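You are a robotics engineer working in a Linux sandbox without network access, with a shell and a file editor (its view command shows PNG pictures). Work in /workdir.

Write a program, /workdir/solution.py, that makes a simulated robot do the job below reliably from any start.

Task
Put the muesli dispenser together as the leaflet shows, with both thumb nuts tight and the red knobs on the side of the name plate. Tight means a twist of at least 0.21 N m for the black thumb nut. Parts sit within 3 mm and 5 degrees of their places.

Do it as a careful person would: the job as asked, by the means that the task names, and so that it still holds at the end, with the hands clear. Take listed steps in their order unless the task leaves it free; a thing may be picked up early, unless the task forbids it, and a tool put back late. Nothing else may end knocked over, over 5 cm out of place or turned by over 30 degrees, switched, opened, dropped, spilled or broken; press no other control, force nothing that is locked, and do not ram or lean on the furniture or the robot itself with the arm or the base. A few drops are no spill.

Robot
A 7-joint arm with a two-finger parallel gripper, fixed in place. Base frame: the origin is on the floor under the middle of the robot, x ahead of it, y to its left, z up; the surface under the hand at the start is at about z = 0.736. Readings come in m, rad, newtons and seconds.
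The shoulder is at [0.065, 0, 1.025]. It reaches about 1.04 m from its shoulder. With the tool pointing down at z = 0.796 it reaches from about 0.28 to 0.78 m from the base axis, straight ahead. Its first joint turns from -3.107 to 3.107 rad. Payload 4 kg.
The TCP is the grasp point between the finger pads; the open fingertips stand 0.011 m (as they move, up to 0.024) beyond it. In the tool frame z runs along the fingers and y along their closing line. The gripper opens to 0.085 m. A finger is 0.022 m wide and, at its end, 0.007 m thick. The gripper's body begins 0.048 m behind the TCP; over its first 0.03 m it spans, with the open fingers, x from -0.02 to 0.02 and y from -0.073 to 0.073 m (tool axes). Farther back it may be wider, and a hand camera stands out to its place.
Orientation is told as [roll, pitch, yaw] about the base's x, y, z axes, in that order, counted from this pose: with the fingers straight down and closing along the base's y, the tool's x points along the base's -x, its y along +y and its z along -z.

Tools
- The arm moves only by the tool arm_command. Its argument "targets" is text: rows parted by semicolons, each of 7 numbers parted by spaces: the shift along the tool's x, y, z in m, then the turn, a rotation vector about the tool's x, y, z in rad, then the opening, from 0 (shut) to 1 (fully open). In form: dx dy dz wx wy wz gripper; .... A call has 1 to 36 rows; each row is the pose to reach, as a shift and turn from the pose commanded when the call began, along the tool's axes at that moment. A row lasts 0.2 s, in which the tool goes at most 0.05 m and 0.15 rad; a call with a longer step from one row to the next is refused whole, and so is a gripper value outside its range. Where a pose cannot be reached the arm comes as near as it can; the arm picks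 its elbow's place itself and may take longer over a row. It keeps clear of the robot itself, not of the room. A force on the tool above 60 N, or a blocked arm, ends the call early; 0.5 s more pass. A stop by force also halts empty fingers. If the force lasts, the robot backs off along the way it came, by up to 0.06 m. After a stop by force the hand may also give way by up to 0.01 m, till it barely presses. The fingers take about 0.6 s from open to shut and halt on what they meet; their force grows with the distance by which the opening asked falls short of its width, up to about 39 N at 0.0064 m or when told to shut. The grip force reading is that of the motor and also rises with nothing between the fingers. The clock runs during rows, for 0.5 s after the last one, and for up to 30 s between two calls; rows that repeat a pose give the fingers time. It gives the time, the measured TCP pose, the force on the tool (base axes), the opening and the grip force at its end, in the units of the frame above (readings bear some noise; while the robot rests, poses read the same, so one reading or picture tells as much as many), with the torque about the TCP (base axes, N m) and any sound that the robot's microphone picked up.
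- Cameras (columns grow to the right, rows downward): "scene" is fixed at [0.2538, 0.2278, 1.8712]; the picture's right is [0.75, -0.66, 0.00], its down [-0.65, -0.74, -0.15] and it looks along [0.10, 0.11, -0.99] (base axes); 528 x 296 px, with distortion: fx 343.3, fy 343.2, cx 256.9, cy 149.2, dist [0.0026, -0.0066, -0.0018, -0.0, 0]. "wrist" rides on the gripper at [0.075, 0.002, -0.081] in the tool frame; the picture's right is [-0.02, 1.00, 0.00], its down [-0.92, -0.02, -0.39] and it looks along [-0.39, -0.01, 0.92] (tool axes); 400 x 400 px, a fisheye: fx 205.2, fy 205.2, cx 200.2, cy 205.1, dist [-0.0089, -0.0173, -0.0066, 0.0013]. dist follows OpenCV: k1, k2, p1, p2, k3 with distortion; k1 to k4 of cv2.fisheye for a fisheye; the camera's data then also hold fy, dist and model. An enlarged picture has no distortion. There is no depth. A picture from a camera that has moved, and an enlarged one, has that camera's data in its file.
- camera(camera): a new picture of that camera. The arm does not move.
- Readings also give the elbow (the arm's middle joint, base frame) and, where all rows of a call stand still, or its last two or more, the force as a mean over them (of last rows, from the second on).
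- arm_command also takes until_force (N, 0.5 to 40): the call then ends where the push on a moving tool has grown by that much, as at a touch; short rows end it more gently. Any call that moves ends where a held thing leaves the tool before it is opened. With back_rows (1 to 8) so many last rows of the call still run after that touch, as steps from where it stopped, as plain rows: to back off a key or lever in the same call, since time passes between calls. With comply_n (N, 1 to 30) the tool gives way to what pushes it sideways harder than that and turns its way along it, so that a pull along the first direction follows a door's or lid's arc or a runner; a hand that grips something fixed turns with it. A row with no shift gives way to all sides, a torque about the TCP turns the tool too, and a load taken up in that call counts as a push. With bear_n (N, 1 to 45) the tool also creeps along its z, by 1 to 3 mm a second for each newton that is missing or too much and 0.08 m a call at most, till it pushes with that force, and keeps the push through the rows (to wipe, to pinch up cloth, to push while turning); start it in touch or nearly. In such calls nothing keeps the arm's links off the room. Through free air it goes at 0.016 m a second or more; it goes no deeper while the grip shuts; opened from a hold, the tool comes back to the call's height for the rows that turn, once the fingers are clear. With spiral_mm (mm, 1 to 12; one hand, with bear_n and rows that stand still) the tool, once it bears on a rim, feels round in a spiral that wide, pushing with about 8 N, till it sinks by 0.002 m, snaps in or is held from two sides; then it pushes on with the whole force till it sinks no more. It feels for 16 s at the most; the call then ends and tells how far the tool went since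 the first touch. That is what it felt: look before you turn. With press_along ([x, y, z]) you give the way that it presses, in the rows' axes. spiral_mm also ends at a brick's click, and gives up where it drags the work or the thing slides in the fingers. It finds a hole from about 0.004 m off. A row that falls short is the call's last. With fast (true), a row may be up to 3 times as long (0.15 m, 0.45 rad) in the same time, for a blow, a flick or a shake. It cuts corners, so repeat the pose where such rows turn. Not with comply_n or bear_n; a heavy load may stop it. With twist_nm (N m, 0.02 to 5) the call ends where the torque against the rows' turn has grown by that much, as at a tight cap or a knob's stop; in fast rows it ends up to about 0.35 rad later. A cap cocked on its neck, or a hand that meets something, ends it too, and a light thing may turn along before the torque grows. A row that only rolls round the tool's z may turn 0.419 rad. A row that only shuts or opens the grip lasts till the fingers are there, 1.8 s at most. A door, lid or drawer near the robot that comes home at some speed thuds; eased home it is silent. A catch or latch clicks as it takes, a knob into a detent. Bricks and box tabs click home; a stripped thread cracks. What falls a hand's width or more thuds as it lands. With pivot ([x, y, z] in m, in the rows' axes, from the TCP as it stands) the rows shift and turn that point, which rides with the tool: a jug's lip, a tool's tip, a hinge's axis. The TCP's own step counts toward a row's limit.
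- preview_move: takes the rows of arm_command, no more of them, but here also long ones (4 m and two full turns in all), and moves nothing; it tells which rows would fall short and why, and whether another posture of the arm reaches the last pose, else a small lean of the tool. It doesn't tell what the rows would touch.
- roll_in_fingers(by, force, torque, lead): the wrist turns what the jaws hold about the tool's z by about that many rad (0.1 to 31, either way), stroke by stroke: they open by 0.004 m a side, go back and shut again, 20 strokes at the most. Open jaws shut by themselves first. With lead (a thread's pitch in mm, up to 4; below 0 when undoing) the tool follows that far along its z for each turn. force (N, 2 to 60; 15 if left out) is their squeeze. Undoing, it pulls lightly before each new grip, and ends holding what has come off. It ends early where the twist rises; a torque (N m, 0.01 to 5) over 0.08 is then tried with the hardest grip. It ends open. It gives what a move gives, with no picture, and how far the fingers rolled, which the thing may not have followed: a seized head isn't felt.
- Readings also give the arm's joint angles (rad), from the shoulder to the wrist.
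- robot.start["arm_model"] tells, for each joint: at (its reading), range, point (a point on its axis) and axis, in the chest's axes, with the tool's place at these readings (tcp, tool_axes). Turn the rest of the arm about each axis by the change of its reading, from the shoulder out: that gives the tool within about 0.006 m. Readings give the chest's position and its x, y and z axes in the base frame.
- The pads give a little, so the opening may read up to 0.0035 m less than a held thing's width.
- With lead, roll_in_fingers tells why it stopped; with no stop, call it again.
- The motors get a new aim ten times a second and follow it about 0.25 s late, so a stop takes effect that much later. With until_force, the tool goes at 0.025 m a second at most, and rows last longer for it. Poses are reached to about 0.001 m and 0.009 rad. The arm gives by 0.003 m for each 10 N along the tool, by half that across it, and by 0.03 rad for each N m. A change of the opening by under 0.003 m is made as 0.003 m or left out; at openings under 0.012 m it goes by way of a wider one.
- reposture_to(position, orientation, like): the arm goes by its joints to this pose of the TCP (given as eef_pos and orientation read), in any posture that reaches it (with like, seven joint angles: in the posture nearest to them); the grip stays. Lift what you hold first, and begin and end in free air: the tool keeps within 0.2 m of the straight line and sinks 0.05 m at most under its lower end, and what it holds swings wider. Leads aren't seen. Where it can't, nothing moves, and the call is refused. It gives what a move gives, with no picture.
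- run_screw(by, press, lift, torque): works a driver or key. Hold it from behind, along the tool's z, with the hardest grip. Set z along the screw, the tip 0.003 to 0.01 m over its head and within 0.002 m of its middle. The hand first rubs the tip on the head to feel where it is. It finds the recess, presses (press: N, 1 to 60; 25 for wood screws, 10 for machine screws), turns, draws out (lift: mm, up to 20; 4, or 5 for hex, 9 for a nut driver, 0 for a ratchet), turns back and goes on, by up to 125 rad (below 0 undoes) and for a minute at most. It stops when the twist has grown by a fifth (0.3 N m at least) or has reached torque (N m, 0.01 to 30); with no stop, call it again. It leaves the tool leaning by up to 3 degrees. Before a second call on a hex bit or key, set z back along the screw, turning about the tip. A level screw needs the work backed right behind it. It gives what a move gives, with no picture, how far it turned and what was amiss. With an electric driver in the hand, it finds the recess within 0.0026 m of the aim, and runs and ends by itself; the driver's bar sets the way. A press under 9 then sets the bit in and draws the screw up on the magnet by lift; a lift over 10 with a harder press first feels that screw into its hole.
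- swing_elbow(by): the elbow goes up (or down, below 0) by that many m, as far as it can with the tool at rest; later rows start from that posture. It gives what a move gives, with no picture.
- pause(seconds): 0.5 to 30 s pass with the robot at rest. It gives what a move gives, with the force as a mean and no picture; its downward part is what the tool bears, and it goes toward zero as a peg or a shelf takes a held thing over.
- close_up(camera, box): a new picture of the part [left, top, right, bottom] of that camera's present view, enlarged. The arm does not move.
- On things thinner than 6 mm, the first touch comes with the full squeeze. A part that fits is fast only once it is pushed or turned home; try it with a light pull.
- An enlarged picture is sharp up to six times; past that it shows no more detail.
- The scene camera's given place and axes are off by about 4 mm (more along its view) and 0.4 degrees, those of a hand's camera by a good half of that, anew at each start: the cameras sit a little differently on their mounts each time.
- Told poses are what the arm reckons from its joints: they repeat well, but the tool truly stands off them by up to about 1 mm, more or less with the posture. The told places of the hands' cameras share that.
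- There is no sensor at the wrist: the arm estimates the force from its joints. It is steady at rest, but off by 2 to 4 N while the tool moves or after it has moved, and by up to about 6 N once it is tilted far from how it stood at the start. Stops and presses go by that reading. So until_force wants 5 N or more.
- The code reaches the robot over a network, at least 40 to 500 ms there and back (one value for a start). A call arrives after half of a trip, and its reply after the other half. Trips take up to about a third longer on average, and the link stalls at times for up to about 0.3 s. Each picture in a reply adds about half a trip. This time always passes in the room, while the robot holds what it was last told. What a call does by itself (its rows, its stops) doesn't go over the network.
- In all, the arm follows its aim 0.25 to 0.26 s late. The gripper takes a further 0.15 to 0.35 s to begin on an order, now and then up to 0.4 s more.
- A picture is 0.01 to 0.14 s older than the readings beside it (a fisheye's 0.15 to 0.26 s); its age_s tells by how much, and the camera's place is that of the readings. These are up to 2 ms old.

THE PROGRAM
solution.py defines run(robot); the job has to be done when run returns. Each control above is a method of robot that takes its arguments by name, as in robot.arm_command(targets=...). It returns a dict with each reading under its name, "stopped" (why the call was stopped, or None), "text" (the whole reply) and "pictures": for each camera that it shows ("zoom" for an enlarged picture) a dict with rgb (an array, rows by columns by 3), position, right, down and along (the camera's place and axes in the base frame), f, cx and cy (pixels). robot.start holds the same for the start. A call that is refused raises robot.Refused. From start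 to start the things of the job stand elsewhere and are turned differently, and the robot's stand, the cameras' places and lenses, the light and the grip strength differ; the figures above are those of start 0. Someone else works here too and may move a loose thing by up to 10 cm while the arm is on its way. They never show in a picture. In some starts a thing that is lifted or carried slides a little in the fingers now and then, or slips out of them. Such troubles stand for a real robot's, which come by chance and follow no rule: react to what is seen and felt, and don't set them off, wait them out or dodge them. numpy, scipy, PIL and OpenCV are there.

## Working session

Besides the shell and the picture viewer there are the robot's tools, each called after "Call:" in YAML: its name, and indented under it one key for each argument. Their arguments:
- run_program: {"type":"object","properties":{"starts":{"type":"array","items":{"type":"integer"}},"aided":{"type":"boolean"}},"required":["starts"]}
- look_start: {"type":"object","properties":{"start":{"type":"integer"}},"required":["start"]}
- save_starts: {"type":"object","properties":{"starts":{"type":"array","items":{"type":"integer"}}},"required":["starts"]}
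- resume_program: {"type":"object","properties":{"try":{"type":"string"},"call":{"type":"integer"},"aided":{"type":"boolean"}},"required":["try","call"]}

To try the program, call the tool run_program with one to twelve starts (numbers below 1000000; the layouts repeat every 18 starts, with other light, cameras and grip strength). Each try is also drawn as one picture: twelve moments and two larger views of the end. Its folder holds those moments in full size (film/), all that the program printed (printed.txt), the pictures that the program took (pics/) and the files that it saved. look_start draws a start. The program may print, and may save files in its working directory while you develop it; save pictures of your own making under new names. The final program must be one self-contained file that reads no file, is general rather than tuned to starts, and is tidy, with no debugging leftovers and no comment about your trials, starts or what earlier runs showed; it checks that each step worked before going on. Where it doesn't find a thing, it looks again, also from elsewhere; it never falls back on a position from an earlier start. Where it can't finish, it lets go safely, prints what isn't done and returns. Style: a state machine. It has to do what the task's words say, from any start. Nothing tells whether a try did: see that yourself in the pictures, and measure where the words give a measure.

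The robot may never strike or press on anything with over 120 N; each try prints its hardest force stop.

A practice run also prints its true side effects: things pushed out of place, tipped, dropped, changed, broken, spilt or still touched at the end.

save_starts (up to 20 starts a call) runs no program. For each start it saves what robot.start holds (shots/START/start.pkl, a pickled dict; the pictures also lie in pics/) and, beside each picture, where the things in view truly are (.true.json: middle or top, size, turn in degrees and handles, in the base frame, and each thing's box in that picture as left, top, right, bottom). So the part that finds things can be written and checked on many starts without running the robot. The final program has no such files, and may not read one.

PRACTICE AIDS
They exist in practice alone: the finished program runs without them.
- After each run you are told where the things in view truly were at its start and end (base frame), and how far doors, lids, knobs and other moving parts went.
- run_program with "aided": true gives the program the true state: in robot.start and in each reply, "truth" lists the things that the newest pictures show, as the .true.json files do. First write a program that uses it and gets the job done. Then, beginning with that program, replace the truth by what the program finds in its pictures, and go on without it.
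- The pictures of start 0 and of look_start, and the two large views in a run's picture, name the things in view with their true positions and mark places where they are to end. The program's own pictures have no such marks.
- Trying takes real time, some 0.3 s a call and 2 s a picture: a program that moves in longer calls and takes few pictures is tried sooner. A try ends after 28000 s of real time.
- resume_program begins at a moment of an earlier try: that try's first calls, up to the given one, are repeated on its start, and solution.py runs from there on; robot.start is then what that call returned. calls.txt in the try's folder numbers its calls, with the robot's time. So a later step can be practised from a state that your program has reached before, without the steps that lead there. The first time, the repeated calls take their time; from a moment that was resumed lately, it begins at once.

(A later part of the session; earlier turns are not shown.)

```bash
cd /workdir && ls && wc -l src/*.py && cat mk.sh && cat dev/hook.py | head -150
```

```text
__pycache__
dev
lg.sh
mk.sh
mont.py
pics
runs
shots
solution.py
src
st.sh
start0
tmp
    97 src/a_geom.py
   202 src/b_shape.py
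   195 src/c_parts.py
   155 src/c_parts2.py
   292 src/d_vision.py
   215 src/e_search.py
   205 src/f_arm.py
   216 src/g_plan.py
   730 src/h_job.py
  2307 total
#!/bin/bash
cd /workdir; export LC_ALL=C
cat src/*.py > solution.py
if [ "$1" != final ]; then cat dev/hook.py "$@" >> solution.py; fi
python3 -m py_compile solution.py && wc -l solution.py

# ================= development hooks (not part of the final program)
import pickle, time, traceback
np.set_printoptions(suppress=True, precision=1, linewidth=200)
_log = open('log.txt', 'w')
_S = dict(calls=0, truth={}, n=0, job=None, state='', rec=[], pics={}, known={}, inhand=None)
MOST_CALLS = 1500
MOST_TROUBLES = 8
class _Stop(BaseException): pass
def L(*a): print(*a, file=_log); _log.flush()
def _watch(truth):
    job = _S['job']
    for t in truth:
        k = t['name'].split()[-1]; c = np.array(t['centre']); _S['truth'].setdefault(k, []).append((_S['calls'], t))
        known = _S['known'].setdefault(k, [])
        if job and job.load and job.load.kind == k and norm(job.held().centre - c) < 0.25 and all(norm(c - o) > 0.004 for o in known): continue
        if all(norm(c - o) > 0.004 for o in known):
            if job and job.grips and _S['state'] not in ('release', 'check', 'set_down', 'inspect'): L('## NEWPLACE', k, c * 1e3, 'yaw', t['yaw'], 'tilt', t['tilt'], 'call', _S['calls'])
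            known.append(c)
class _R:
    def __init__(s, r): s.r = r; s.Refused = r.Refused; s.start = r.start
    def __getattr__(s, k):
        f = getattr(s.r, k)
        def g(**kw):
            _S['calls'] += 1
            if _S['calls'] > MOST_CALLS: raise _Stop()
            try: r = f(**kw)
            except s.r.Refused as e:
                L('   REFUSED', k, e); raise
            _watch(r.get('truth') or [])
            if 'eef_pos' in r:
                opts = {a: b for a, b in kw.items() if a not in ('targets', 'like', 'position', 'orientation')}
                extra = {a: b for a, b in r.items() if not a.startswith('stopped') and a not in ('time', 'eef_pos', 'orientation', 'wrist_force', 'mean force', 'torque', 'gripper_width', 'gripper_force', 'joint angles', 'elbow', 'stopped', 'text', 'pictures', 'truth', "joints allow a turn about the tool's z of", 'chest position', 'chest axes')}
                q = r['joint angles']
                L('   c%d t%.0f %s' % (_S['calls'], r['time'], k[:4]), *opts.values(), np.array(r['eef_pos']) * 1e3, 'F', np.array(r['wrist_force']).round(), 'Tz %.2f' % r['torque'][2], 'w%.1f g%.0f' % (r['gripper_width'] * 1e3, r['gripper_force']), 'q3567', np.array([q[2], q[4], q[5], q[6]]), 'STOP ' + str(r['stopped'])[8:90] if r['stopped'] else '', 'EXTRA ' + str(extra)[:200] if extra else '')
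            return r
        return g
def _overlay(v, b, others):
    im = np.ascontiguousarray(v.image[:, :, ::-1].astype('u1'))
    ol = Outline(v, b, others)
    if len(ol):
        ol.match(0.001); P, g, t, sp, _ = ol.misses(0.0004)
        for u, tt in zip(v.project(P)[0], t): cv2.circle(im, tuple(int(x) for x in u * 8), 6, (0, 200, 0) if tt > 0.12 else (255, 0, 255), -1, cv2.LINE_AA, 3)
    return im
def _true(b):
    c = [(n, t) for n, t in _S['truth'].get(b.kind, [])[-12:] if n >= _S['calls'] - 3]
    if not c: return ''
    mid = b.point(SHAPES[b.kind].centre)
    t = min(c[::-1], key=lambda e: norm(mid - e[1]['centre']) > 0.02)[1]
    return 'true %s tilt %s/%.1f yaw %.1f' % (((mid - t['centre']) * 1e3).round(1), t['tilt'], lean_of(b.pose) / DEG, wrap(yaw_of(b.pose) / DEG - t['yaw'], 360 / KINDS[b.kind].copies))
_view_init = View.__init__
def _vi(s, picture, lens, hand):
    _view_init(s, picture, lens, hand); s.call = _S['calls']
    if lens.name != 'above':
        _S['pics'][s.call] = dict({k: v for k, v in picture.items() if k != 'rgb'}, png=cv2.imencode('.png', picture['rgb'])[1], tool=hand.pose, width=_S['job'].arm.opening, cam=lens.name, truth=[t for v in _S['truth'].values() for n, t in v[-6:] if n >= _S['calls'] - 3])
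View.__init__ = _vi
_fit_init = Fit.__init__
def _fi(s, body, views, others, *a, **k):
    _fit_init(s, body, views, others, *a, **k); s._views, s._others, s._from, s._free = list(views), others, body.pose, tuple(a[1])
Fit.__init__ = _fi
def _show(tag, s):
    d = inverse(s._from) @ s.body.pose
    L('  %s%d %s %.2f/%d moved' % (tag, _S['n'], s.body.kind, s.share, s.count), d[:3, 3] * 1e3, turn_vector(d[:3, :3]) / DEG, _true(s.body), {LOOSE: 'LOOSE'}.get(s._free, ''))
    if s._views: cv2.imwrite('f%03d.jpg' % _S['n'], np.hstack([_overlay(v, s.body, s._others) for v in s._views[-3:]]), [1, 88])
    _S['n'] += 1
def _wrap(name):
    f = getattr(Job, name)
    def g(s, *a):
        fit = f(s, *a); _show(name, fit); return fit
    setattr(Job, name, g)
for _n in ('fit_stand', 'fit_part', 'fit_load', 'fit_seated'): _wrap(_n)
_find = Job.find
def _fd(s, kind, chart):
    t0 = time.process_time(); found = _find(s, kind, chart)
    for fit in found:
        L('  found', kind, fit.body.centre * 1e3, 'lean %.0f share %.2f cpu %.0f' % (lean_of(fit.body.pose) / DEG, fit.share, time.process_time() - t0))
        if s.attempts: _show('find', fit)
    return found
Job.find = _fd
_measure = Job.measure
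def _me(s):
    g = s.gripped; h = _measure(s); off = inverse(s.aim()) @ s.held().pose
    L('  OFF', off[:3, 3] * 1e3, turn_vector(off[:3, :3]) / DEG, 'SLID' if s.gripped is not g else ''); return h
Job.measure = _me
def _b(b): return b and (b.kind, b.pose, b.size)
def _enter(s, state):
    _S['job'] = s; _S['state'] = state.__name__; r = s.room
    L('== %s [%s] call %d cpu %.0f' % (state.__name__, s.steps[0].name if s.steps else '', _S['calls'], time.process_time()))
    _S['rec'].append(dict(state=state.__name__, call=_S['calls'], left=len(s.steps), table=r.table, stand=_b(r.stand), leaflet=_b(r.leaflet), loose=[_b(b) for b in r.loose], load=_b(s.load), gripped=s.gripped, pinch=s.errand and s.grip.pinch, built=dict(s.built), drawn=dict(s.drawn), error=s.arm.lenses['wrist'].error, mount=s.arm.mount, focus=s.focus, ground=s.arm.lenses["wrist"].ground, top=r.known_top))
    if state.__name__ == 'approach': L('  grip', s.part.kind, 'cost %.2f w %.1f' % (s.grip.cost, s.grip.width * 1e3), 'polar %s' % (polar_of(s.part.pose @ s.grip.pose) / (DEG, MM, MM, DEG, DEG, DEG)).round(), 'ASIDE' if s.errand.spot is not None else '')
    name = s.steps and s.step.name
    if state.__name__ == 'accept':
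        off = inverse(s.seat()) @ s.wanted()[0].pose; L('  ACCEPT', name, off[:3, 3] * 1e3, 'askew %.1f' % (misfit(s.step.kind, s.wanted()[0].pose, s.seat())[1] / DEG), 'drift %.1f' % (norm(s.drift(s.wanted()[0].pose)) / MM))
    try: return state()
    except Exception as e:
        L('!! TROUBLE', state.__name__, name, e); _S['troubles'] = _S.get('troubles', 0) + 1
        if _S['troubles'] >= MOST_TROUBLES: s.attempts = 99
        raise
Job.enter = _enter
_run = run
def run(robot):
    t0 = time.time(); _watch(robot.start.get('truth') or [])
    try: _run(_R(robot))
    except (Exception, _Stop): L(traceback.format_exc()); print(traceback.format_exc()[-300:])
    L('END real %.0f' % (time.time() - t0))
    pickle.dump(dict(rec=_S['rec'], pics=_S['pics'], truth=_S['truth']), open('rec.pkl', 'wb'))
```

```bash
cd /workdir && cat src/d_vision.py
```

```text
# -------------------------------------------------------------------- vision

class Lens:
    """One camera: its data, how it truly sits against its told place, and the colour in which it shows the table."""

    def __init__(self, name, picture):
        self.name, self.data = name, picture
        self.error, self.ground = np.eye(4), None

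    def pixel(self, local):
        """Where a point in the camera's axes shows in the whole picture."""
        data, side = self.data, max(norm(local[:2]), 1e-9)
        angle = math.atan2(side, local[2])
        if data.get("model") == "fisheye":
            spread = angle * (1 + sum(k * angle ** (2 * i + 2) for i, k in enumerate(data["dist"])))
        else:
            spread = math.tan(min(angle, 1.4))
        return np.array([data["cx"], data["cy"]]) + data["f"] * spread * local[:2] / side

    def box(self, local, radius):
        """The part of the whole picture that, enlarged and straightened, shows a ball about the point."""
        angles, halves = np.arctan2(local[:2], local[2]), np.arctan2(radius, np.hypot(local[:2], local[2]))
        low, high = np.tan(np.clip([angles - halves, angles + halves], (-1.05, -0.95), (1.05, 0.8)))
        pixels = np.array([[self.pixel(np.array([x, y, 1])) for x in (low[0], high[0])] for y in (low[1], high[1])])
        first = np.array([pixels[:, 0, 0].max(), pixels[0, :, 1].max()])
        last = np.array([pixels[:, 1, 0].min(), pixels[1, :, 1].min()])
        middle, half = (first + last) / 2, np.maximum((last - first) / 2, 10)
        box = np.clip(np.concatenate([middle - half, middle + half]), 0, np.tile(self.data["rgb"].shape[1::-1], 2))
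        return [int(value) for value in box.round()]


def told_pose(picture):
    axes = np.array([picture["right"], picture["down"], picture["along"]], float).T
    left, _, right = np.linalg.svd(axes)
    return frame(picture["position"], left @ right)


class View:
    """An enlarged picture, with the hand as it stood then."""

    def __init__(self, picture, lens, hand):
        self.lens, self.hand, self.told = lens, hand, told_pose(picture)
        self.focal, self.middle = picture["f"], np.array([picture["cx"], picture["cy"]])
        self.image = cv2.GaussianBlur(picture["rgb"].astype(np.float32), (0, 0), 0.7)
        self.limits = np.array(self.image.shape[1::-1])

    @property
    def pose(self):
        return self.told @ self.lens.error

    def project(self, points):
        local = carry(inverse(self.pose), points)
        depth = np.maximum(local[..., 2], 1e-4)
        return self.focal * local[..., :2] / depth[..., None] + self.middle, depth

    def rays(self, pixels):
        return unit(level((pixels - self.middle) / self.focal, 1)) @ self.pose[:3, :3].T

    def shows(self, pixels, margin=3):
        return ((pixels > margin) & (pixels < self.limits - 1 - margin)).all(-1)

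    def colours(self, pixels):
        return cv2.remap(self.image, pixels.astype(np.float32), None, cv2.INTER_LINEAR,
                         borderMode=cv2.BORDER_REPLICATE)

    def first_hits(self, pixels, bodies):
        eye, rays = self.pose[:3, 3], self.rays(pixels)
        depth, paint = np.full(len(rays), 9.0), np.full(len(rays), PLAIN)
        for body in bodies:
            offset = body.centre - eye
            if (offset @ offset - (rays @ offset) ** 2 < body.reach ** 2).any():
                body.first_hits(eye, rays, depth, paint)
        return depth, paint


class Outline:
    """The edge points of a body that a view should show, and the contrast expected across each."""

    def __init__(self, view, body, others):
        self.view, self.body = view, body
        shape, eye = body.shape, view.pose[:3, 3]
        points, directions = body.skin(), shape.directions @ body.pose[:3, :3].T
        radii = (shape.radii * body.size * MM)[:, None]
        side = np.cross(directions, points - eye)
        sine = np.clip(radii / np.maximum(np.linalg.norm(side, axis=1, keepdims=True), 1e-6), -1, 1)
        points = points + radii * (unit(side) * np.sqrt(1 - sine ** 2) + np.cross(directions, unit(side)) * sine)
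        pixels, depth = view.project(points)
        run = (view.project(points + directions * 1e-4)[0] - pixels) * (depth / view.focal / 1e-4)[:, None]
        index = np.flatnonzero(view.shows(pixels) & (np.linalg.norm(run, axis=1) > 0.2))
        points, pixels, depth = points[index], pixels[index], depth[index]
        normals = unit(run[index][:, ::-1] * (1, -1))
        step = normals * np.maximum(0.8, 0.45 * MM * view.focal / depth)[:, None]
        distance = np.linalg.norm(points - eye, axis=1)

        def both_sides(bodies, times=1):
            found = view.first_hits(np.vstack([pixels - times * step, pixels + times * step]), bodies)
            return found[0].reshape(2, -1), found[1].reshape(2, -1)

        own, own_paint = both_sides([body])
        rest, rest_paint = both_sides(others)
        paint = np.where(own < rest, own_paint, rest_paint)
        slack = 4 * MM + np.sqrt(2 * np.abs(radii[index, 0]) * np.linalg.norm(step, axis=1) * depth / view.focal)
        behind = own.max(0) > distance + slack
        painted = (own_paint[0] != own_paint[1]) & (np.abs(own - distance).min(0) < slack)
        covered = np.minimum(rest, both_sides([view.hand], 5)[0]).min(0) < distance - slack
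        drawn = shape.always[index] & ((own.min(0) > distance - slack) | body.seen_through(eye, points))
        keep = (behind & (own.min(0) < distance + slack) | painted | drawn) & ~covered
        keep &= drawn | (paint != DARK).any(0)
        dark, red = (paint == DARK).astype(int) - (paint == WHITE), (paint == RED).astype(int)
        self.index = index[keep]
        self.local, self.normals = body.local(points[keep]), normals[keep]
        self.lighter = np.sign(dark[0] - dark[1])[keep]
        self.redder = np.where(self.lighter == 0, (red[1] - red[0])[keep], 0)
        self.outward = np.zeros(len(self.local), int)
        if shape.glossy:
            plain = [(both_sides(others, times)[1] == PLAIN).all(0) for times in (5, 10, 15, 20)]
            self.outward = self.lighter * np.all(plain, 0)[keep]
        self.found = self.strength = None

    def __len__(self):
        return len(self.local)

    def contrasts(self, span):
        """How much of the expected contrast there is at each pixel step across each edge point."""
        pixels = self.view.project(self.body.point(self.local))[0]
        across = pixels[:, None] + self.normals[:, None] * np.arange(-span - 1, span + 2)[:, None]
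        run = (self.normals[:, ::-1] * (1, -1))[:, None]
        colours = sum(self.view.colours(across + run * k) for k in (-2.4, -1.2, 0, 1.2, 2.4)) / 5
        light = cv2.blur(colours.mean(2), (15, 1), borderType=cv2.BORDER_REPLICATE)[:, 1:-1] + 25
        change = (colours[:, 2:] - colours[:, :-2]) / light[..., None]
        contrast = np.sqrt(change.mean(2) ** 2 + 3 * change.var(2))
        redness = change[..., 0] - change[..., 1:].mean(2)
        contrast = np.where(self.redder[:, None] != 0, 1.5 * self.redder[:, None] * redness, contrast)
        lighter = (self.lighter - self.outward)[:, None]
        contrast = np.where(lighter != 0, lighter * change[..., 0], contrast)
        return pixels, contrast * self.view.shows(across[:, 1:-1], 1)

    def match(self, distance):
        """Note the strongest picture edges within that distance of each edge point."""
        scale = self.view.focal / np.median(self.view.project(self.body.point(self.local))[1])
        band = int(np.clip(9 * MM * scale, 4, 20)) if self.outward.any() else 0
        span = int(np.clip(distance * scale, 4, 40)) + band
        pixels, contrast = self.contrasts(span)
        left, mid, right = contrast[:, :-2], contrast[:, 1:-1], contrast[:, 2:]
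        peaks = np.where((mid >= left) & (mid > right) & (mid > 0.035), mid, 0)
        for side in SIDES if band else ():
            # A glossy thing is full of glints; the last strong edge before the plain ground is its rim.
            rows = peaks[self.outward == side, ::side]
            beyond = np.max([np.roll(rows, -k, 1) for k in range(1, band + 1)], 0)
            rows = rows * (beyond < rows / 2) * (rows > rows.max(1, keepdims=True) / 2)
            rows[:, -band:] = 0
            peaks[self.outward == side, ::side] = rows
        fine = np.clip((left - right) / (2 * np.minimum(left - 2 * mid + right, -1e-6)), -0.5, 0.5)
        best = np.argsort(-peaks, axis=1)[:, :4]
        peaks = np.take_along_axis(peaks, best, 1)
        self.strength = peaks / (peaks + 0.12) * np.sqrt(peaks / (peaks[:, :1] + 1e-9))
        self.found = (pixels * self.normals).sum(1)[:, None] + best + np.take_along_axis(fine, best, 1) - span + 1

    def misses(self, blur):
        """For each point: pixels to its edge, the trust in that edge, and pixels gained per shift."""
        view = self.view
        points = self.body.point(self.local)
        pixels, depth = view.project(points)
        gaps = self.found - (pixels * self.normals).sum(1)[:, None]
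        spread = np.maximum(blur * view.focal / depth, 0.7)
        trust = self.strength * np.exp(-0.5 * (gaps / spread[:, None]) ** 2)
        best = trust.argmax(1)[:, None]
        trust = np.take_along_axis(trust, best, 1)[:, 0]
        slope = np.column_stack([self.normals * view.focal, -((pixels - view.middle) * self.normals).sum(1)])
        slope = slope / depth[:, None] @ view.pose[:3, :3].T
        return points, np.take_along_axis(gaps, best, 1)[:, 0], trust, spread, slope


def twist_columns(pose, points, slope):
    """Pixels gained per shift and turn of a frame, in its own axes."""
    return np.hstack([slope @ pose[:3, :3], np.cross(points - pose[:3, 3], slope) @ pose[:3, :3]])


def twisted(pose, twist):
    return pose @ frame(twist[:3], turn(twist[3:6]))


def narrowing(widest, finest):
    """Search distances for the rounds of a fit."""
    return np.geomspace(widest, finest, 2 + int(math.log(widest / finest) / 0.42))


def outlines_of(body, views, others, distance):
    outlines = [outline for outline in (Outline(view, body, others) for view in views) if len(outline) > 3]
    for outline in outlines:
        outline.match(distance)
    return outlines


class Fit:
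    """A body drawn onto the edges in some views, and the share of its outline that was found there.

    The body may shift along and turn about the axes of a frame, and grow, by about the seven freedoms.
    """

    def __init__(self, body, views, others, about, freedom, widest=4 * MM, finest=0.0):
        self.body = body = body.at(body.pose)
        finest = max(finest, body.shape.blur * MM)
        self.share, self.trust, self.count = 0.0, 0.0, 0
        rider, moved = inverse(about) @ body.pose, np.zeros(7)
        stiffness = np.diag(np.maximum(freedom, 1e-7) ** -2.0)
        for distance in narrowing(widest, finest):
            outlines = outlines_of(body, views, others, distance)
            # Points on one edge err together, so many of them tell little more than a few.
            weight = 40 / (40 + sum(map(len, outlines))) * distance / finest
            for _ in range(3 if outlines else 0):
                normal, pull, trusts = stiffness.copy(), -stiffness @ moved, []
                for outline in outlines:
                    points, gaps, trust, spread, slope = outline.misses(distance * 0.4)
                    growth = ((points - body.position) * slope).sum(1) / body.size
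                    columns = np.column_stack([twist_columns(about, points, slope), growth])
                    weighted = columns.T * (weight * trust / spread ** 2)
                    normal, pull = normal + weighted @ columns, pull + weighted @ gaps
                    trusts.extend(trust)
                step = np.linalg.solve(normal, pull)
                about, moved = twisted(about, step), moved + step
                body.pose, body.size = about @ rider, body.size + step[6]
                self.share, self.count = float(np.mean(np.array(trusts) > 0.12)), len(trusts)
                self.trust = float(np.mean(trusts))


def best_seen(fits):
    return max(fits, key=lambda fit: fit.share + fit.trust)


def likelier(expected, other, margin=0.1):
    """The expected fit, unless the other one is clearly better seen."""
    margin *= 2 if other.body.shape.glossy else 1
    return other if other.share > expected.share + margin and other.trust > 1.03 * expected.trust else expected


def slides(held, pinch):
    """Small moves that a pinched part may have made: down, swung between the pads, or sagged across them."""
    step = min(5 * MM / np.linalg.norm(held.corners() - pinch[:3, 3], axis=1).max(), 7 * DEG)
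    axes = (X, Y) if KINDS[held.kind].sags else (Y,)
    turns = [frame(rotation=turn(axis * step * times)) for axis in axes for times in (1, -1, 3, -3)]
    return [frame(-UP * drop * MM) for drop in (3.5, 7, 10.5, 14)] + [pinch @ by @ inverse(pinch) for by in turns]


def fit_in_fingers(held, pinch, freedom, views, others):
    """A fit of a held part near to how it was gripped, or else where it has slid to; and whether it has."""
    widest = max(4 * MM, 0.07 * held.reach)
    fit = first = Fit(held, views, others, pinch, freedom, widest)
    for _ in range(3):
        if fit.share > 0.82:
            break
        tries = [Fit(held.at(by @ held.pose), views, others, pinch, freedom, widest) for by in slides(held, pinch)]
        slid = best_seen(tries + [Fit(held, views, others, pinch, 3 * np.array(freedom), 2 * widest)])
        if likelier(fit, slid, 0.06) is fit:
            break
        fit, held = slid, slid.body
    return fit, fit is not first


def calibrate(lens, bodies, views, others):
    """Find how the camera sits, and the common size and table height of bodies seen from several sides."""
    first_view = 8 + 3 * len(bodies)
    freedom = np.concatenate([[3 * MM] * 3, [0.005] * 3, [0.05, 0.01], [0.01, 0.01, 0.1] * len(bodies),
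                              ([0.35 * MM] * 3 + [0.001] * 3) * len(views)])
    moved = np.zeros(len(freedom))
    moved[:6] = *lens.error[:3, 3], *turn_vector(lens.error[:3, :3])
    for distance in narrowing(12 * MM, 0.7 * MM):
        outlines = [outline for body in bodies for outline in
                    outlines_of(body, views, [b for b in bodies + others if b is not body], distance)]
        for _ in range(4):
            normal, pull = np.diag(freedom ** -2), -moved / freedom ** 2
            for outline in outlines:
                body, view = outline.body, outline.view
                points, gaps, trust, spread, slope = outline.misses(distance * 0.4)
                camera = -twist_columns(view.pose, points, slope)
                own = twist_columns(frame(body.position), points, slope)
                growth = ((points - body.position) * slope).sum(1) / body.size
                columns = np.column_stack([camera, growth, own[:, [2, 0, 1, 5]], camera])
                index = np.r_[0:8, 8 + 3 * bodies.index(body) + np.arange(3),
                              first_view + 6 * views.index(view) + np.arange(6)]
                weighted = columns.T * (0.5 * trust / spread ** 2)
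                normal[np.ix_(index, index)] += weighted @ columns
                pull[index] += weighted @ gaps
            step = np.linalg.solve(normal, pull)
            moved += step
            lens.error = twisted(lens.error, step)
            for body, (x, y, yaw) in zip(bodies, step[8:first_view].reshape(-1, 3)):
                body.pose = frame(body.position + (x, y, step[7]), turn(UP * yaw) @ body.pose[:3, :3])
                body.size += step[6]
            for view, twist in zip(views, step[first_view:].reshape(-1, 6)):
                view.told = twisted(view.told, twist)
```

```bash
cd /workdir && sed -n 1,380p src/h_job.py
```

```text
# ------------------------------------------------------------------- the job

TABLE_ABOUT = 0.74
IN_HAND = (2 * MM, 0.3 * MM, 1 * MM, 0.7 * DEG, 3 * DEG, 0.3 * DEG, 0)
SAGGING = (2.5 * MM, 0.4 * MM, 1.5 * MM, 2 * DEG, 3 * DEG, 1.5 * DEG, 0)
ON_STUD = (0.7 * MM, 0.7 * MM, 1.5 * MM, 0, 0, 0.1, 0)
STANDING = (1.5 * MM, 1.5 * MM, 0.5 * MM, 0, 0, 0.5 * DEG, 0)
NUDGES = np.vstack([(0, 0), circle(1.3, 6)[[0, 3, 1, 4, 2, 5]], circle(2.3, 12)[1::2]])
TIGHT, MOST_ATTEMPTS = 0.25, 16


class Trouble(Exception):
    """A step did not go as planned. The place, if there is one, wants another look."""

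    def __init__(self, message, place=None):
        super().__init__(message)
        self.place = place


@dataclass
class Errand:
    """One part is taken in a grip, to its seat (turned into a like pose) or to a spot on the table."""
    part: Body
    grip: Grip
    turned: np.ndarray = None
    spot: np.ndarray = None
    misses: int = 0
    height: float = 0.0


class Job:
    """A state machine: each state is a method that gives the next state, or None at the end."""

    def __init__(self, robot):
        self.arm = Arm(robot)
        self.room = Room(TABLE_ABOUT)
        self.steps = leaflet_steps()
        self.built, self.drawn = {"base": np.eye(4)}, {"base": np.eye(4)}
        self.grips = {}
        self.errand = self.load = self.gripped = self.focus = self.anchor = None
        self.surveyed = False
        self.views, self.mirages = [], []
        self.attempts = 0

    def run(self):
        state = self.unfold
        while state:
            try:
                state = self.enter(state)
            except (Trouble, self.arm.robot.Refused) as trouble:
                print(f"{state.__name__}: {trouble}")
                self.focus = getattr(trouble, "place", None)
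                self.attempts += 1
                state = None if state == self.finish else self.recover if self.attempts < MOST_ATTEMPTS else self.finish
        print("Not done: " + ", ".join(step.name for step in self.steps) if self.steps else "The dispenser is put together.")

    def enter(self, state):
        return state()

    # ---- what is known

    @property
    def step(self):
        return self.steps[0]

    @property
    def scale(self):
        return self.room.stand.size * MM

    @property
    def part(self):
        return self.errand.part

    @property
    def grip(self):
        return self.errand.grip

    @property
    def entry(self):
        """The height over its seat at which the part of the present step is still free."""
        return self.step.entry * self.scale + 4 * MM

    @property
    def short(self):
        return self.step.short * self.scale

    @property
    def lead(self):
        """How far a nut sinks for each radian."""
        return THREAD_PITCH * self.scale / (2 * math.pi)

    def held(self):
        return self.load.at(self.arm.pose @ self.load.pose)

    def height(self):
        return self.held().position[2] - self.seat()[2, 3]

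    def seat(self, as_drawn=False):
        """Where the part of the present step belongs: on its support as that was built, or as the leaflet draws it."""
        support = (self.drawn if as_drawn else self.built)[self.step.support]
        return self.room.stand.pose @ support @ frame(np.array(self.step.seat) * self.scale)

    def drift(self, pose):
        """How far a pose lies aside of the drawn seat."""
        return (pose[:3, 3] - self.seat(as_drawn=True)[:3, 3]) * (1, 1, 0)

    def goals(self):
        """The poses in which the part of the present step may be let go."""
        turns = WHEEL_TURNS if self.step.kind == "wheel" else (0,)
        return [self.seat() @ frame(UP * self.short, turn(Y * angle * DEG)) for angle in turns]

    def turned_to(self, pose):
        return frame(rotation=(inverse(self.seat()) @ pose)[:3, :3])

    def aim(self, x=0.0, y=0.0, z=0.0, tilt=(0, 0, 0)):
        """A pose for the load, set off from its seat; after each miss the aim lies a little elsewhere."""
        nudge = NUDGES[self.errand.misses] * self.step.play * MM
        return raised(self.seat() @ frame((*nudge, 0)) @ self.errand.turned @ frame((x, y, 0), turn(tilt)), z)

    def tool_for(self, pose):
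        return pose @ inverse(self.load.pose)

    def sits(self, part, distance, angle):
        off, askew = misfit(part.kind, part.pose, self.seat())
        return off < distance and askew < angle

    def on_stud(self, part):
        offset = part.position - self.seat()[:3, 3]
        return part.kind == "nut" and norm(offset[:2]) < 3 * MM and self.sits(part, self.entry, 15 * DEG)

    def wanted(self):
        """The loose parts that the present step can use, the nearest to its seat first."""
        return sorted((body for body in self.room.loose if body.kind == self.step.kind),
                      key=lambda body: norm(body.position - self.seat()[:3, 3]))

    def missing(self):
        kinds = [step.kind for step in self.steps]
        for body in self.room.loose:
            kinds.remove(body.kind)
        return kinds

    def middle_bearing(self):
        """The scene camera looks at the middle of the work."""
        eye = told_pose(self.arm.lenses["scene"].data)
        return bearing_of(eye[:3, 3] + eye[:3, 2] * (self.room.table - eye[2, 3]) / eye[2, 2])[0]

    # ---- moving

    def expect(self, stopped, goal):
        distance, angle = gap_between(self.arm.pose, goal)
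        if stopped or distance > 6 * MM or angle > 3 * DEG:
            raise Trouble(stopped or "the arm fell short")

    def move(self, goal, **options):
        self.expect(self.arm.line(goal, **options), goal)

    def travel(self, goal):
        arm = self.arm
        legs = self.room.route(arm.pose, goal, arm.opening, self.load)
        if legs is None:
            raise Trouble("there is no free way")
        pace = 0.7 if self.load else 1.0
        rows = [pose for leg in legs if max(gap_between(leg[0], leg[-1])) > 1e-4 for pose in paced(leg, pace)]
        self.expect(arm.follow(rows + [goal] * 2), goal)
        if not self.load and goal[2, 3] > self.room.table + OVERVIEW:
            arm.raise_elbow()

    def touch(self, goal, speed, force=8):
        """Go toward the goal; tells whether something was met on the way."""
        stopped = self.arm.line(goal, speed=speed, rest=0, touching=True, until_force=force)
        if self.load and not self.holds():
            raise Trouble("the part left the fingers")
        return bool(stopped)

    def holds(self):
        return self.arm.opening > 1 * MM and abs(self.arm.opening - self.grip.width) < 5 * MM

    def lookout(self, bearing, radius, height=0.39, lean=15 * DEG, spin=0.0):
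        """A free pose to look down from. Far to the left, the robot's own mast is in the elbow's way."""
        room, bearing = self.room, min(bearing, (60 + 80 * radius) * DEG)
        pose = within_reach(pose_of([bearing, radius, room.table + height, 0, -lean, spin]))
        for _ in range(12):
            if room.free_space(pose, self.arm.opening, room.bodies(), limit=0.04) < 0.03:
                pose = within_reach(raised(pose, 0.02))
        return pose

    def let_go(self, pose):
        """Leave the part in that pose and draw the fingers away."""
        arm = self.arm
        self.part.pose, self.load = pose, None
        self.room.loose.append(self.part)
        arm.grip(self.grip.gape)
        self.move(within_reach(self.grip.drawn_off(arm.pose, 0.05)), speed=0.06)

    # ---- looking

    def views_of(self, body):
        views = [self.arm.look(body.point(sight[:3]), sight[3] * body.size * MM) for sight in KINDS[body.kind].sights]
        return [view for view in views if view]

    def look_down(self, outward):
        spot = (self.arm.pose @ self.arm.eye)[:3, 3] * (1, 1, 0) + UP * self.room.table
        return self.arm.look(spot + unit((spot - SHOULDER) * (1, 1, 0)) * outward, 0.23)

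    def charts(self):
        """A chart of all that was looked over, and one of the place in question if there is one."""
        table = self.room.table
        sheets = [Sheet(view, table) for view in self.views]
        near = None if self.focus is None else Chart(sheets, table, self.focus, 0.3)
        middle = np.mean([sheet.eye for sheet in sheets], 0)
        return Chart(sheets, table, middle, 0.66) if self.surveyed else near, near

    def fit_stand(self, views, others):
        """Find the stand near to where it was last seen well, or else where it was pushed."""
        room = self.room
        stand = room.stand.at(raised(self.anchor, room.table - self.anchor[2, 3]))
        others = room.bodies(but=room.stand) + others
        fit = near = Fit(stand, views, others, stand.pose, STANDING)
        if fit.count > 40:
            if fit.share < 0.6:
                fit = likelier(fit, Fit(stand, views, others, stand.pose, ON_TABLE, 14 * MM))
            if fit.share < 0.3:
                raise Trouble("the base is not where it was", stand.position)
            room.stand = fit.body
            if fit.share > 0.75 and (fit is not near or gap_between(fit.body.pose, stand.pose)[0] > 2 * MM):
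                self.anchor = fit.body.pose
        return fit

    def fit_part(self, part, views):
        """Find how a loose part lies; it may also be turned so that it looks nearly the same."""
        others, about = self.room.bodies(but=part), frame(part.centre)
        freedom = ON_TABLE if self.room.rests(part) else LOOSE
        if self.on_stud(part):
            part, freedom = part.at(upright(part.position, yaw_of(part.pose))), ON_STUD
        fit = best_seen(Fit(start, views, others, about, freedom) for start in lookalikes(part))
        if fit.share < 0.7:
            fit = likelier(fit, Fit(fit.body, views, others, about, LOOSE, 10 * MM))
        return fit

    def fit_load(self, views):
        """Find how the part sits in the fingers."""
        tool, freedom = self.arm.pose, SAGGING if KINDS[self.load.kind].sags else IN_HAND
        held = self.load.at(tool @ self.gripped)
        fit, slid = fit_in_fingers(held, tool @ self.grip.pinch, freedom, views, self.room.bodies())
        if slid:
            self.gripped = inverse(tool) @ fit.body.pose
        if fit.share < 0.3:
            raise Trouble("the part is not seen in the fingers")
        self.load = fit.body.at(inverse(tool) @ fit.body.pose)
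        return fit

    def fit_seated(self, part, views):
        """Find how a part lies that should be on its seat."""
        self.fit_stand(views, [])
        seat, others, axis = self.seat(), self.room.bodies(but=part), KINDS[part.kind].axis
        home = frame(seat[:3, 3], turn(shortest_turn(part.pose[:3, :3] @ axis, seat[:3, :3] @ axis)) @ part.pose[:3, :3])
        freedom = np.array(SEATED) + np.r_[0, 0, 0, axis, 0] * (10 * DEG if KINDS[part.kind].spins else 0)
        fit = likelier(Fit(part.at(home), views, others, home, freedom, 3 * MM),
                       Fit(part, views, others, part.pose, LOOSE, 6 * MM))
        for lift, *tilt in ON_RAILS if part.kind == "pan" else ():
            cocked = home @ frame(UP * lift * MM, turn(np.array([*tilt, 0]) * DEG))
            fit = likelier(fit, Fit(part.at(cocked), views, others, cocked, ON_TABLE, 5 * MM), 0.04)
        part.pose = fit.body.pose
        return fit

    def measure(self):
        """Look at the load and the stand; gives the load's height over its seat."""
        views = self.views_of(self.held())
        self.fit_load(views)
        self.fit_stand(views, [self.held()])
        return self.height()

    def sightings(self, kind, chart, near):
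        """Fits for the parts of a kind, with their merits, in batches: the likelier ways of lying first."""
        stand, bodies = self.room.stand, self.room.bodies()
        body = Body(kind, SHAPES[kind], frame(), stand.size)
        rests = rest_poses(body)
        for poses in (rests[:1], rests[1:]):
            yield best_fits([place for pose in poses for place in chart.places(pose, 6, bodies)], self.views, bodies)
        if kind == self.step.kind:
            places = [(0.6, body.at(raised(self.seat(), height))) for height in (0, self.entry - 4 * MM)]
            yield best_fits(places, self.views, bodies, LOOSE)
        if near:
            for poses, heights in ((rests, np.arange(1, 25, 2) * LAYER), (tilted_poses(body), (0, 3 * LAYER))):
                places = [place for pose in poses for place in near.places(pose, 3, [stand], 3, heights=heights)]
                over = [place for place in places if (np.abs(stand.local(place[1].centre)[:2]) < PLATE_HALF).all()]
                for some in (over, [place for place in places if place not in over]):
                    yield best_fits(some, self.views, bodies, LOOSE)

    def find(self, kind, charts):
        """Note the missing parts of a kind. A doubtful sighting counts only once the whole table was looked over."""
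        room, count, rated, found = self.room, self.missing().count(kind), [], []
        built = [Body(kind, SHAPES[kind], room.stand.pose @ pose, room.stand.size)
                 for name, pose in self.built.items() if name.endswith(kind)]
        for batch, sightings in enumerate(self.sightings(kind, *charts) if count else ()):
            for merit, fit in sightings:
                fit.share -= 0.15 * sum(fit.body.is_like(mirage) for mirage in self.mirages)
                if fit.share > SURE or self.surveyed:
                    rated.append((merit + fit.share - 0.08 * min(batch, 3), fit))
            found = []
            for _, fit in sorted(rated, key=lambda pair: -pair[0]):
                others = room.loose + [other.body for other in found]
                apart = all(norm(fit.body.centre - other.centre) > 0.02 for other in others + built)
                if len(found) < count and apart and clearance(fit.body, [room.stand] + others) > -3 * MM:
                    found.append(fit)
            if sum(fit.share > SURE for fit in found) == count:
                break
        room.loose += [fit.body for fit in found]
        return found

    def doubt(self, part, why):
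        """Forget a part, so that it is looked for anew."""
        self.room.loose.remove(part)
        self.mirages.append(part)
        return Trouble(why, part.centre)

    # ---- choosing an errand

    def direct_errand(self, parts):
        for goal in self.goals():
            best, bound = None, math.inf
            for part in parts:
                plan = self.room.transfer(part, goal, self.entry, self.grips[part.kind], bound)
                if plan:
                    bound, grip, part.pose, left = plan
                    best = Errand(part, grip, self.turned_to(left))
            if best:
                return best
        return None

    def errand_aside(self, part, rest, next_grips=()):
        """An errand to a pose of rest on a free spot, where one of the next grips can be taken."""
        room, obstacles = self.room, self.room.bodies(but=part)
        takers = room.workable(part, APPROACH, ranked(self.grips[part.kind], part.kind, part.pose, rest.pose), obstacles, 8)
        for ways in room.standings(part, rest) if takers else ():
            best, bound = None, math.inf
            for there in ways:
                later = min([grip.cost + room.stance(grip, there, APPROACH, obstacles)[0] for grip in next_grips], default=0)
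                plan = later < bound and room.transfer(part, there.pose, APPROACH, takers, bound - later)
                if plan:
                    bound, best = plan[0] + later, plan
            if best:
                part.pose = best[2]
                return Errand(part, best[1], spot=best[3])
        return None

    def errand_to_regrip(self, part):
        """An errand that stands a part where it can be taken in a grip that suits its seat."""
        for goal in self.goals():
            ranking = ranked(self.grips[part.kind], part.kind, goal)
            grips = self.room.workable(part.at(goal), self.entry, ranking, self.room.bodies(but=part), 6)
            if grips:
                return self.errand_aside(part, resting(part), grips)
        return None

    def errand_for_room(self, part):
        """An errand that takes a loose neighbour out of the hand's way."""
        room, obstacles = self.room, self.room.bodies(but=part)
        grips = ranked(self.grips[part.kind], part.kind, part.pose)
        if not room.workable(part, APPROACH, grips, obstacles, 1):
            for neighbour in sorted(room.loose, key=lambda body: norm(body.centre - part.centre))[1:5]:
                obstacles.remove(neighbour)
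                if room.workable(part, APPROACH, grips, obstacles, 1):
                    return self.errand_aside(neighbour, resting(neighbour))
        return None

    def errands(self, parts):
        """What can be done for the present step, the surest first."""
        toppled = [part for part in parts if min(map(lean_of, part.pose @ KINDS[part.kind].likenesses())) > 1]
        yield self.direct_errand([part for part in parts if part not in toppled])
        yield from map(self.errand_to_regrip, parts)
        for part in toppled:
            yield self.errand_aside(part, resting(part))
            yield self.direct_errand([part])
            for rest in rest_poses(part)[1:]:
                grips = [grip for _, grip in ranked(self.grips[part.kind], part.kind, rest.pose, frame())[:8]]
                yield grips and self.errand_aside(part, rest, grips)
        yield from map(self.errand_for_room, parts)
```

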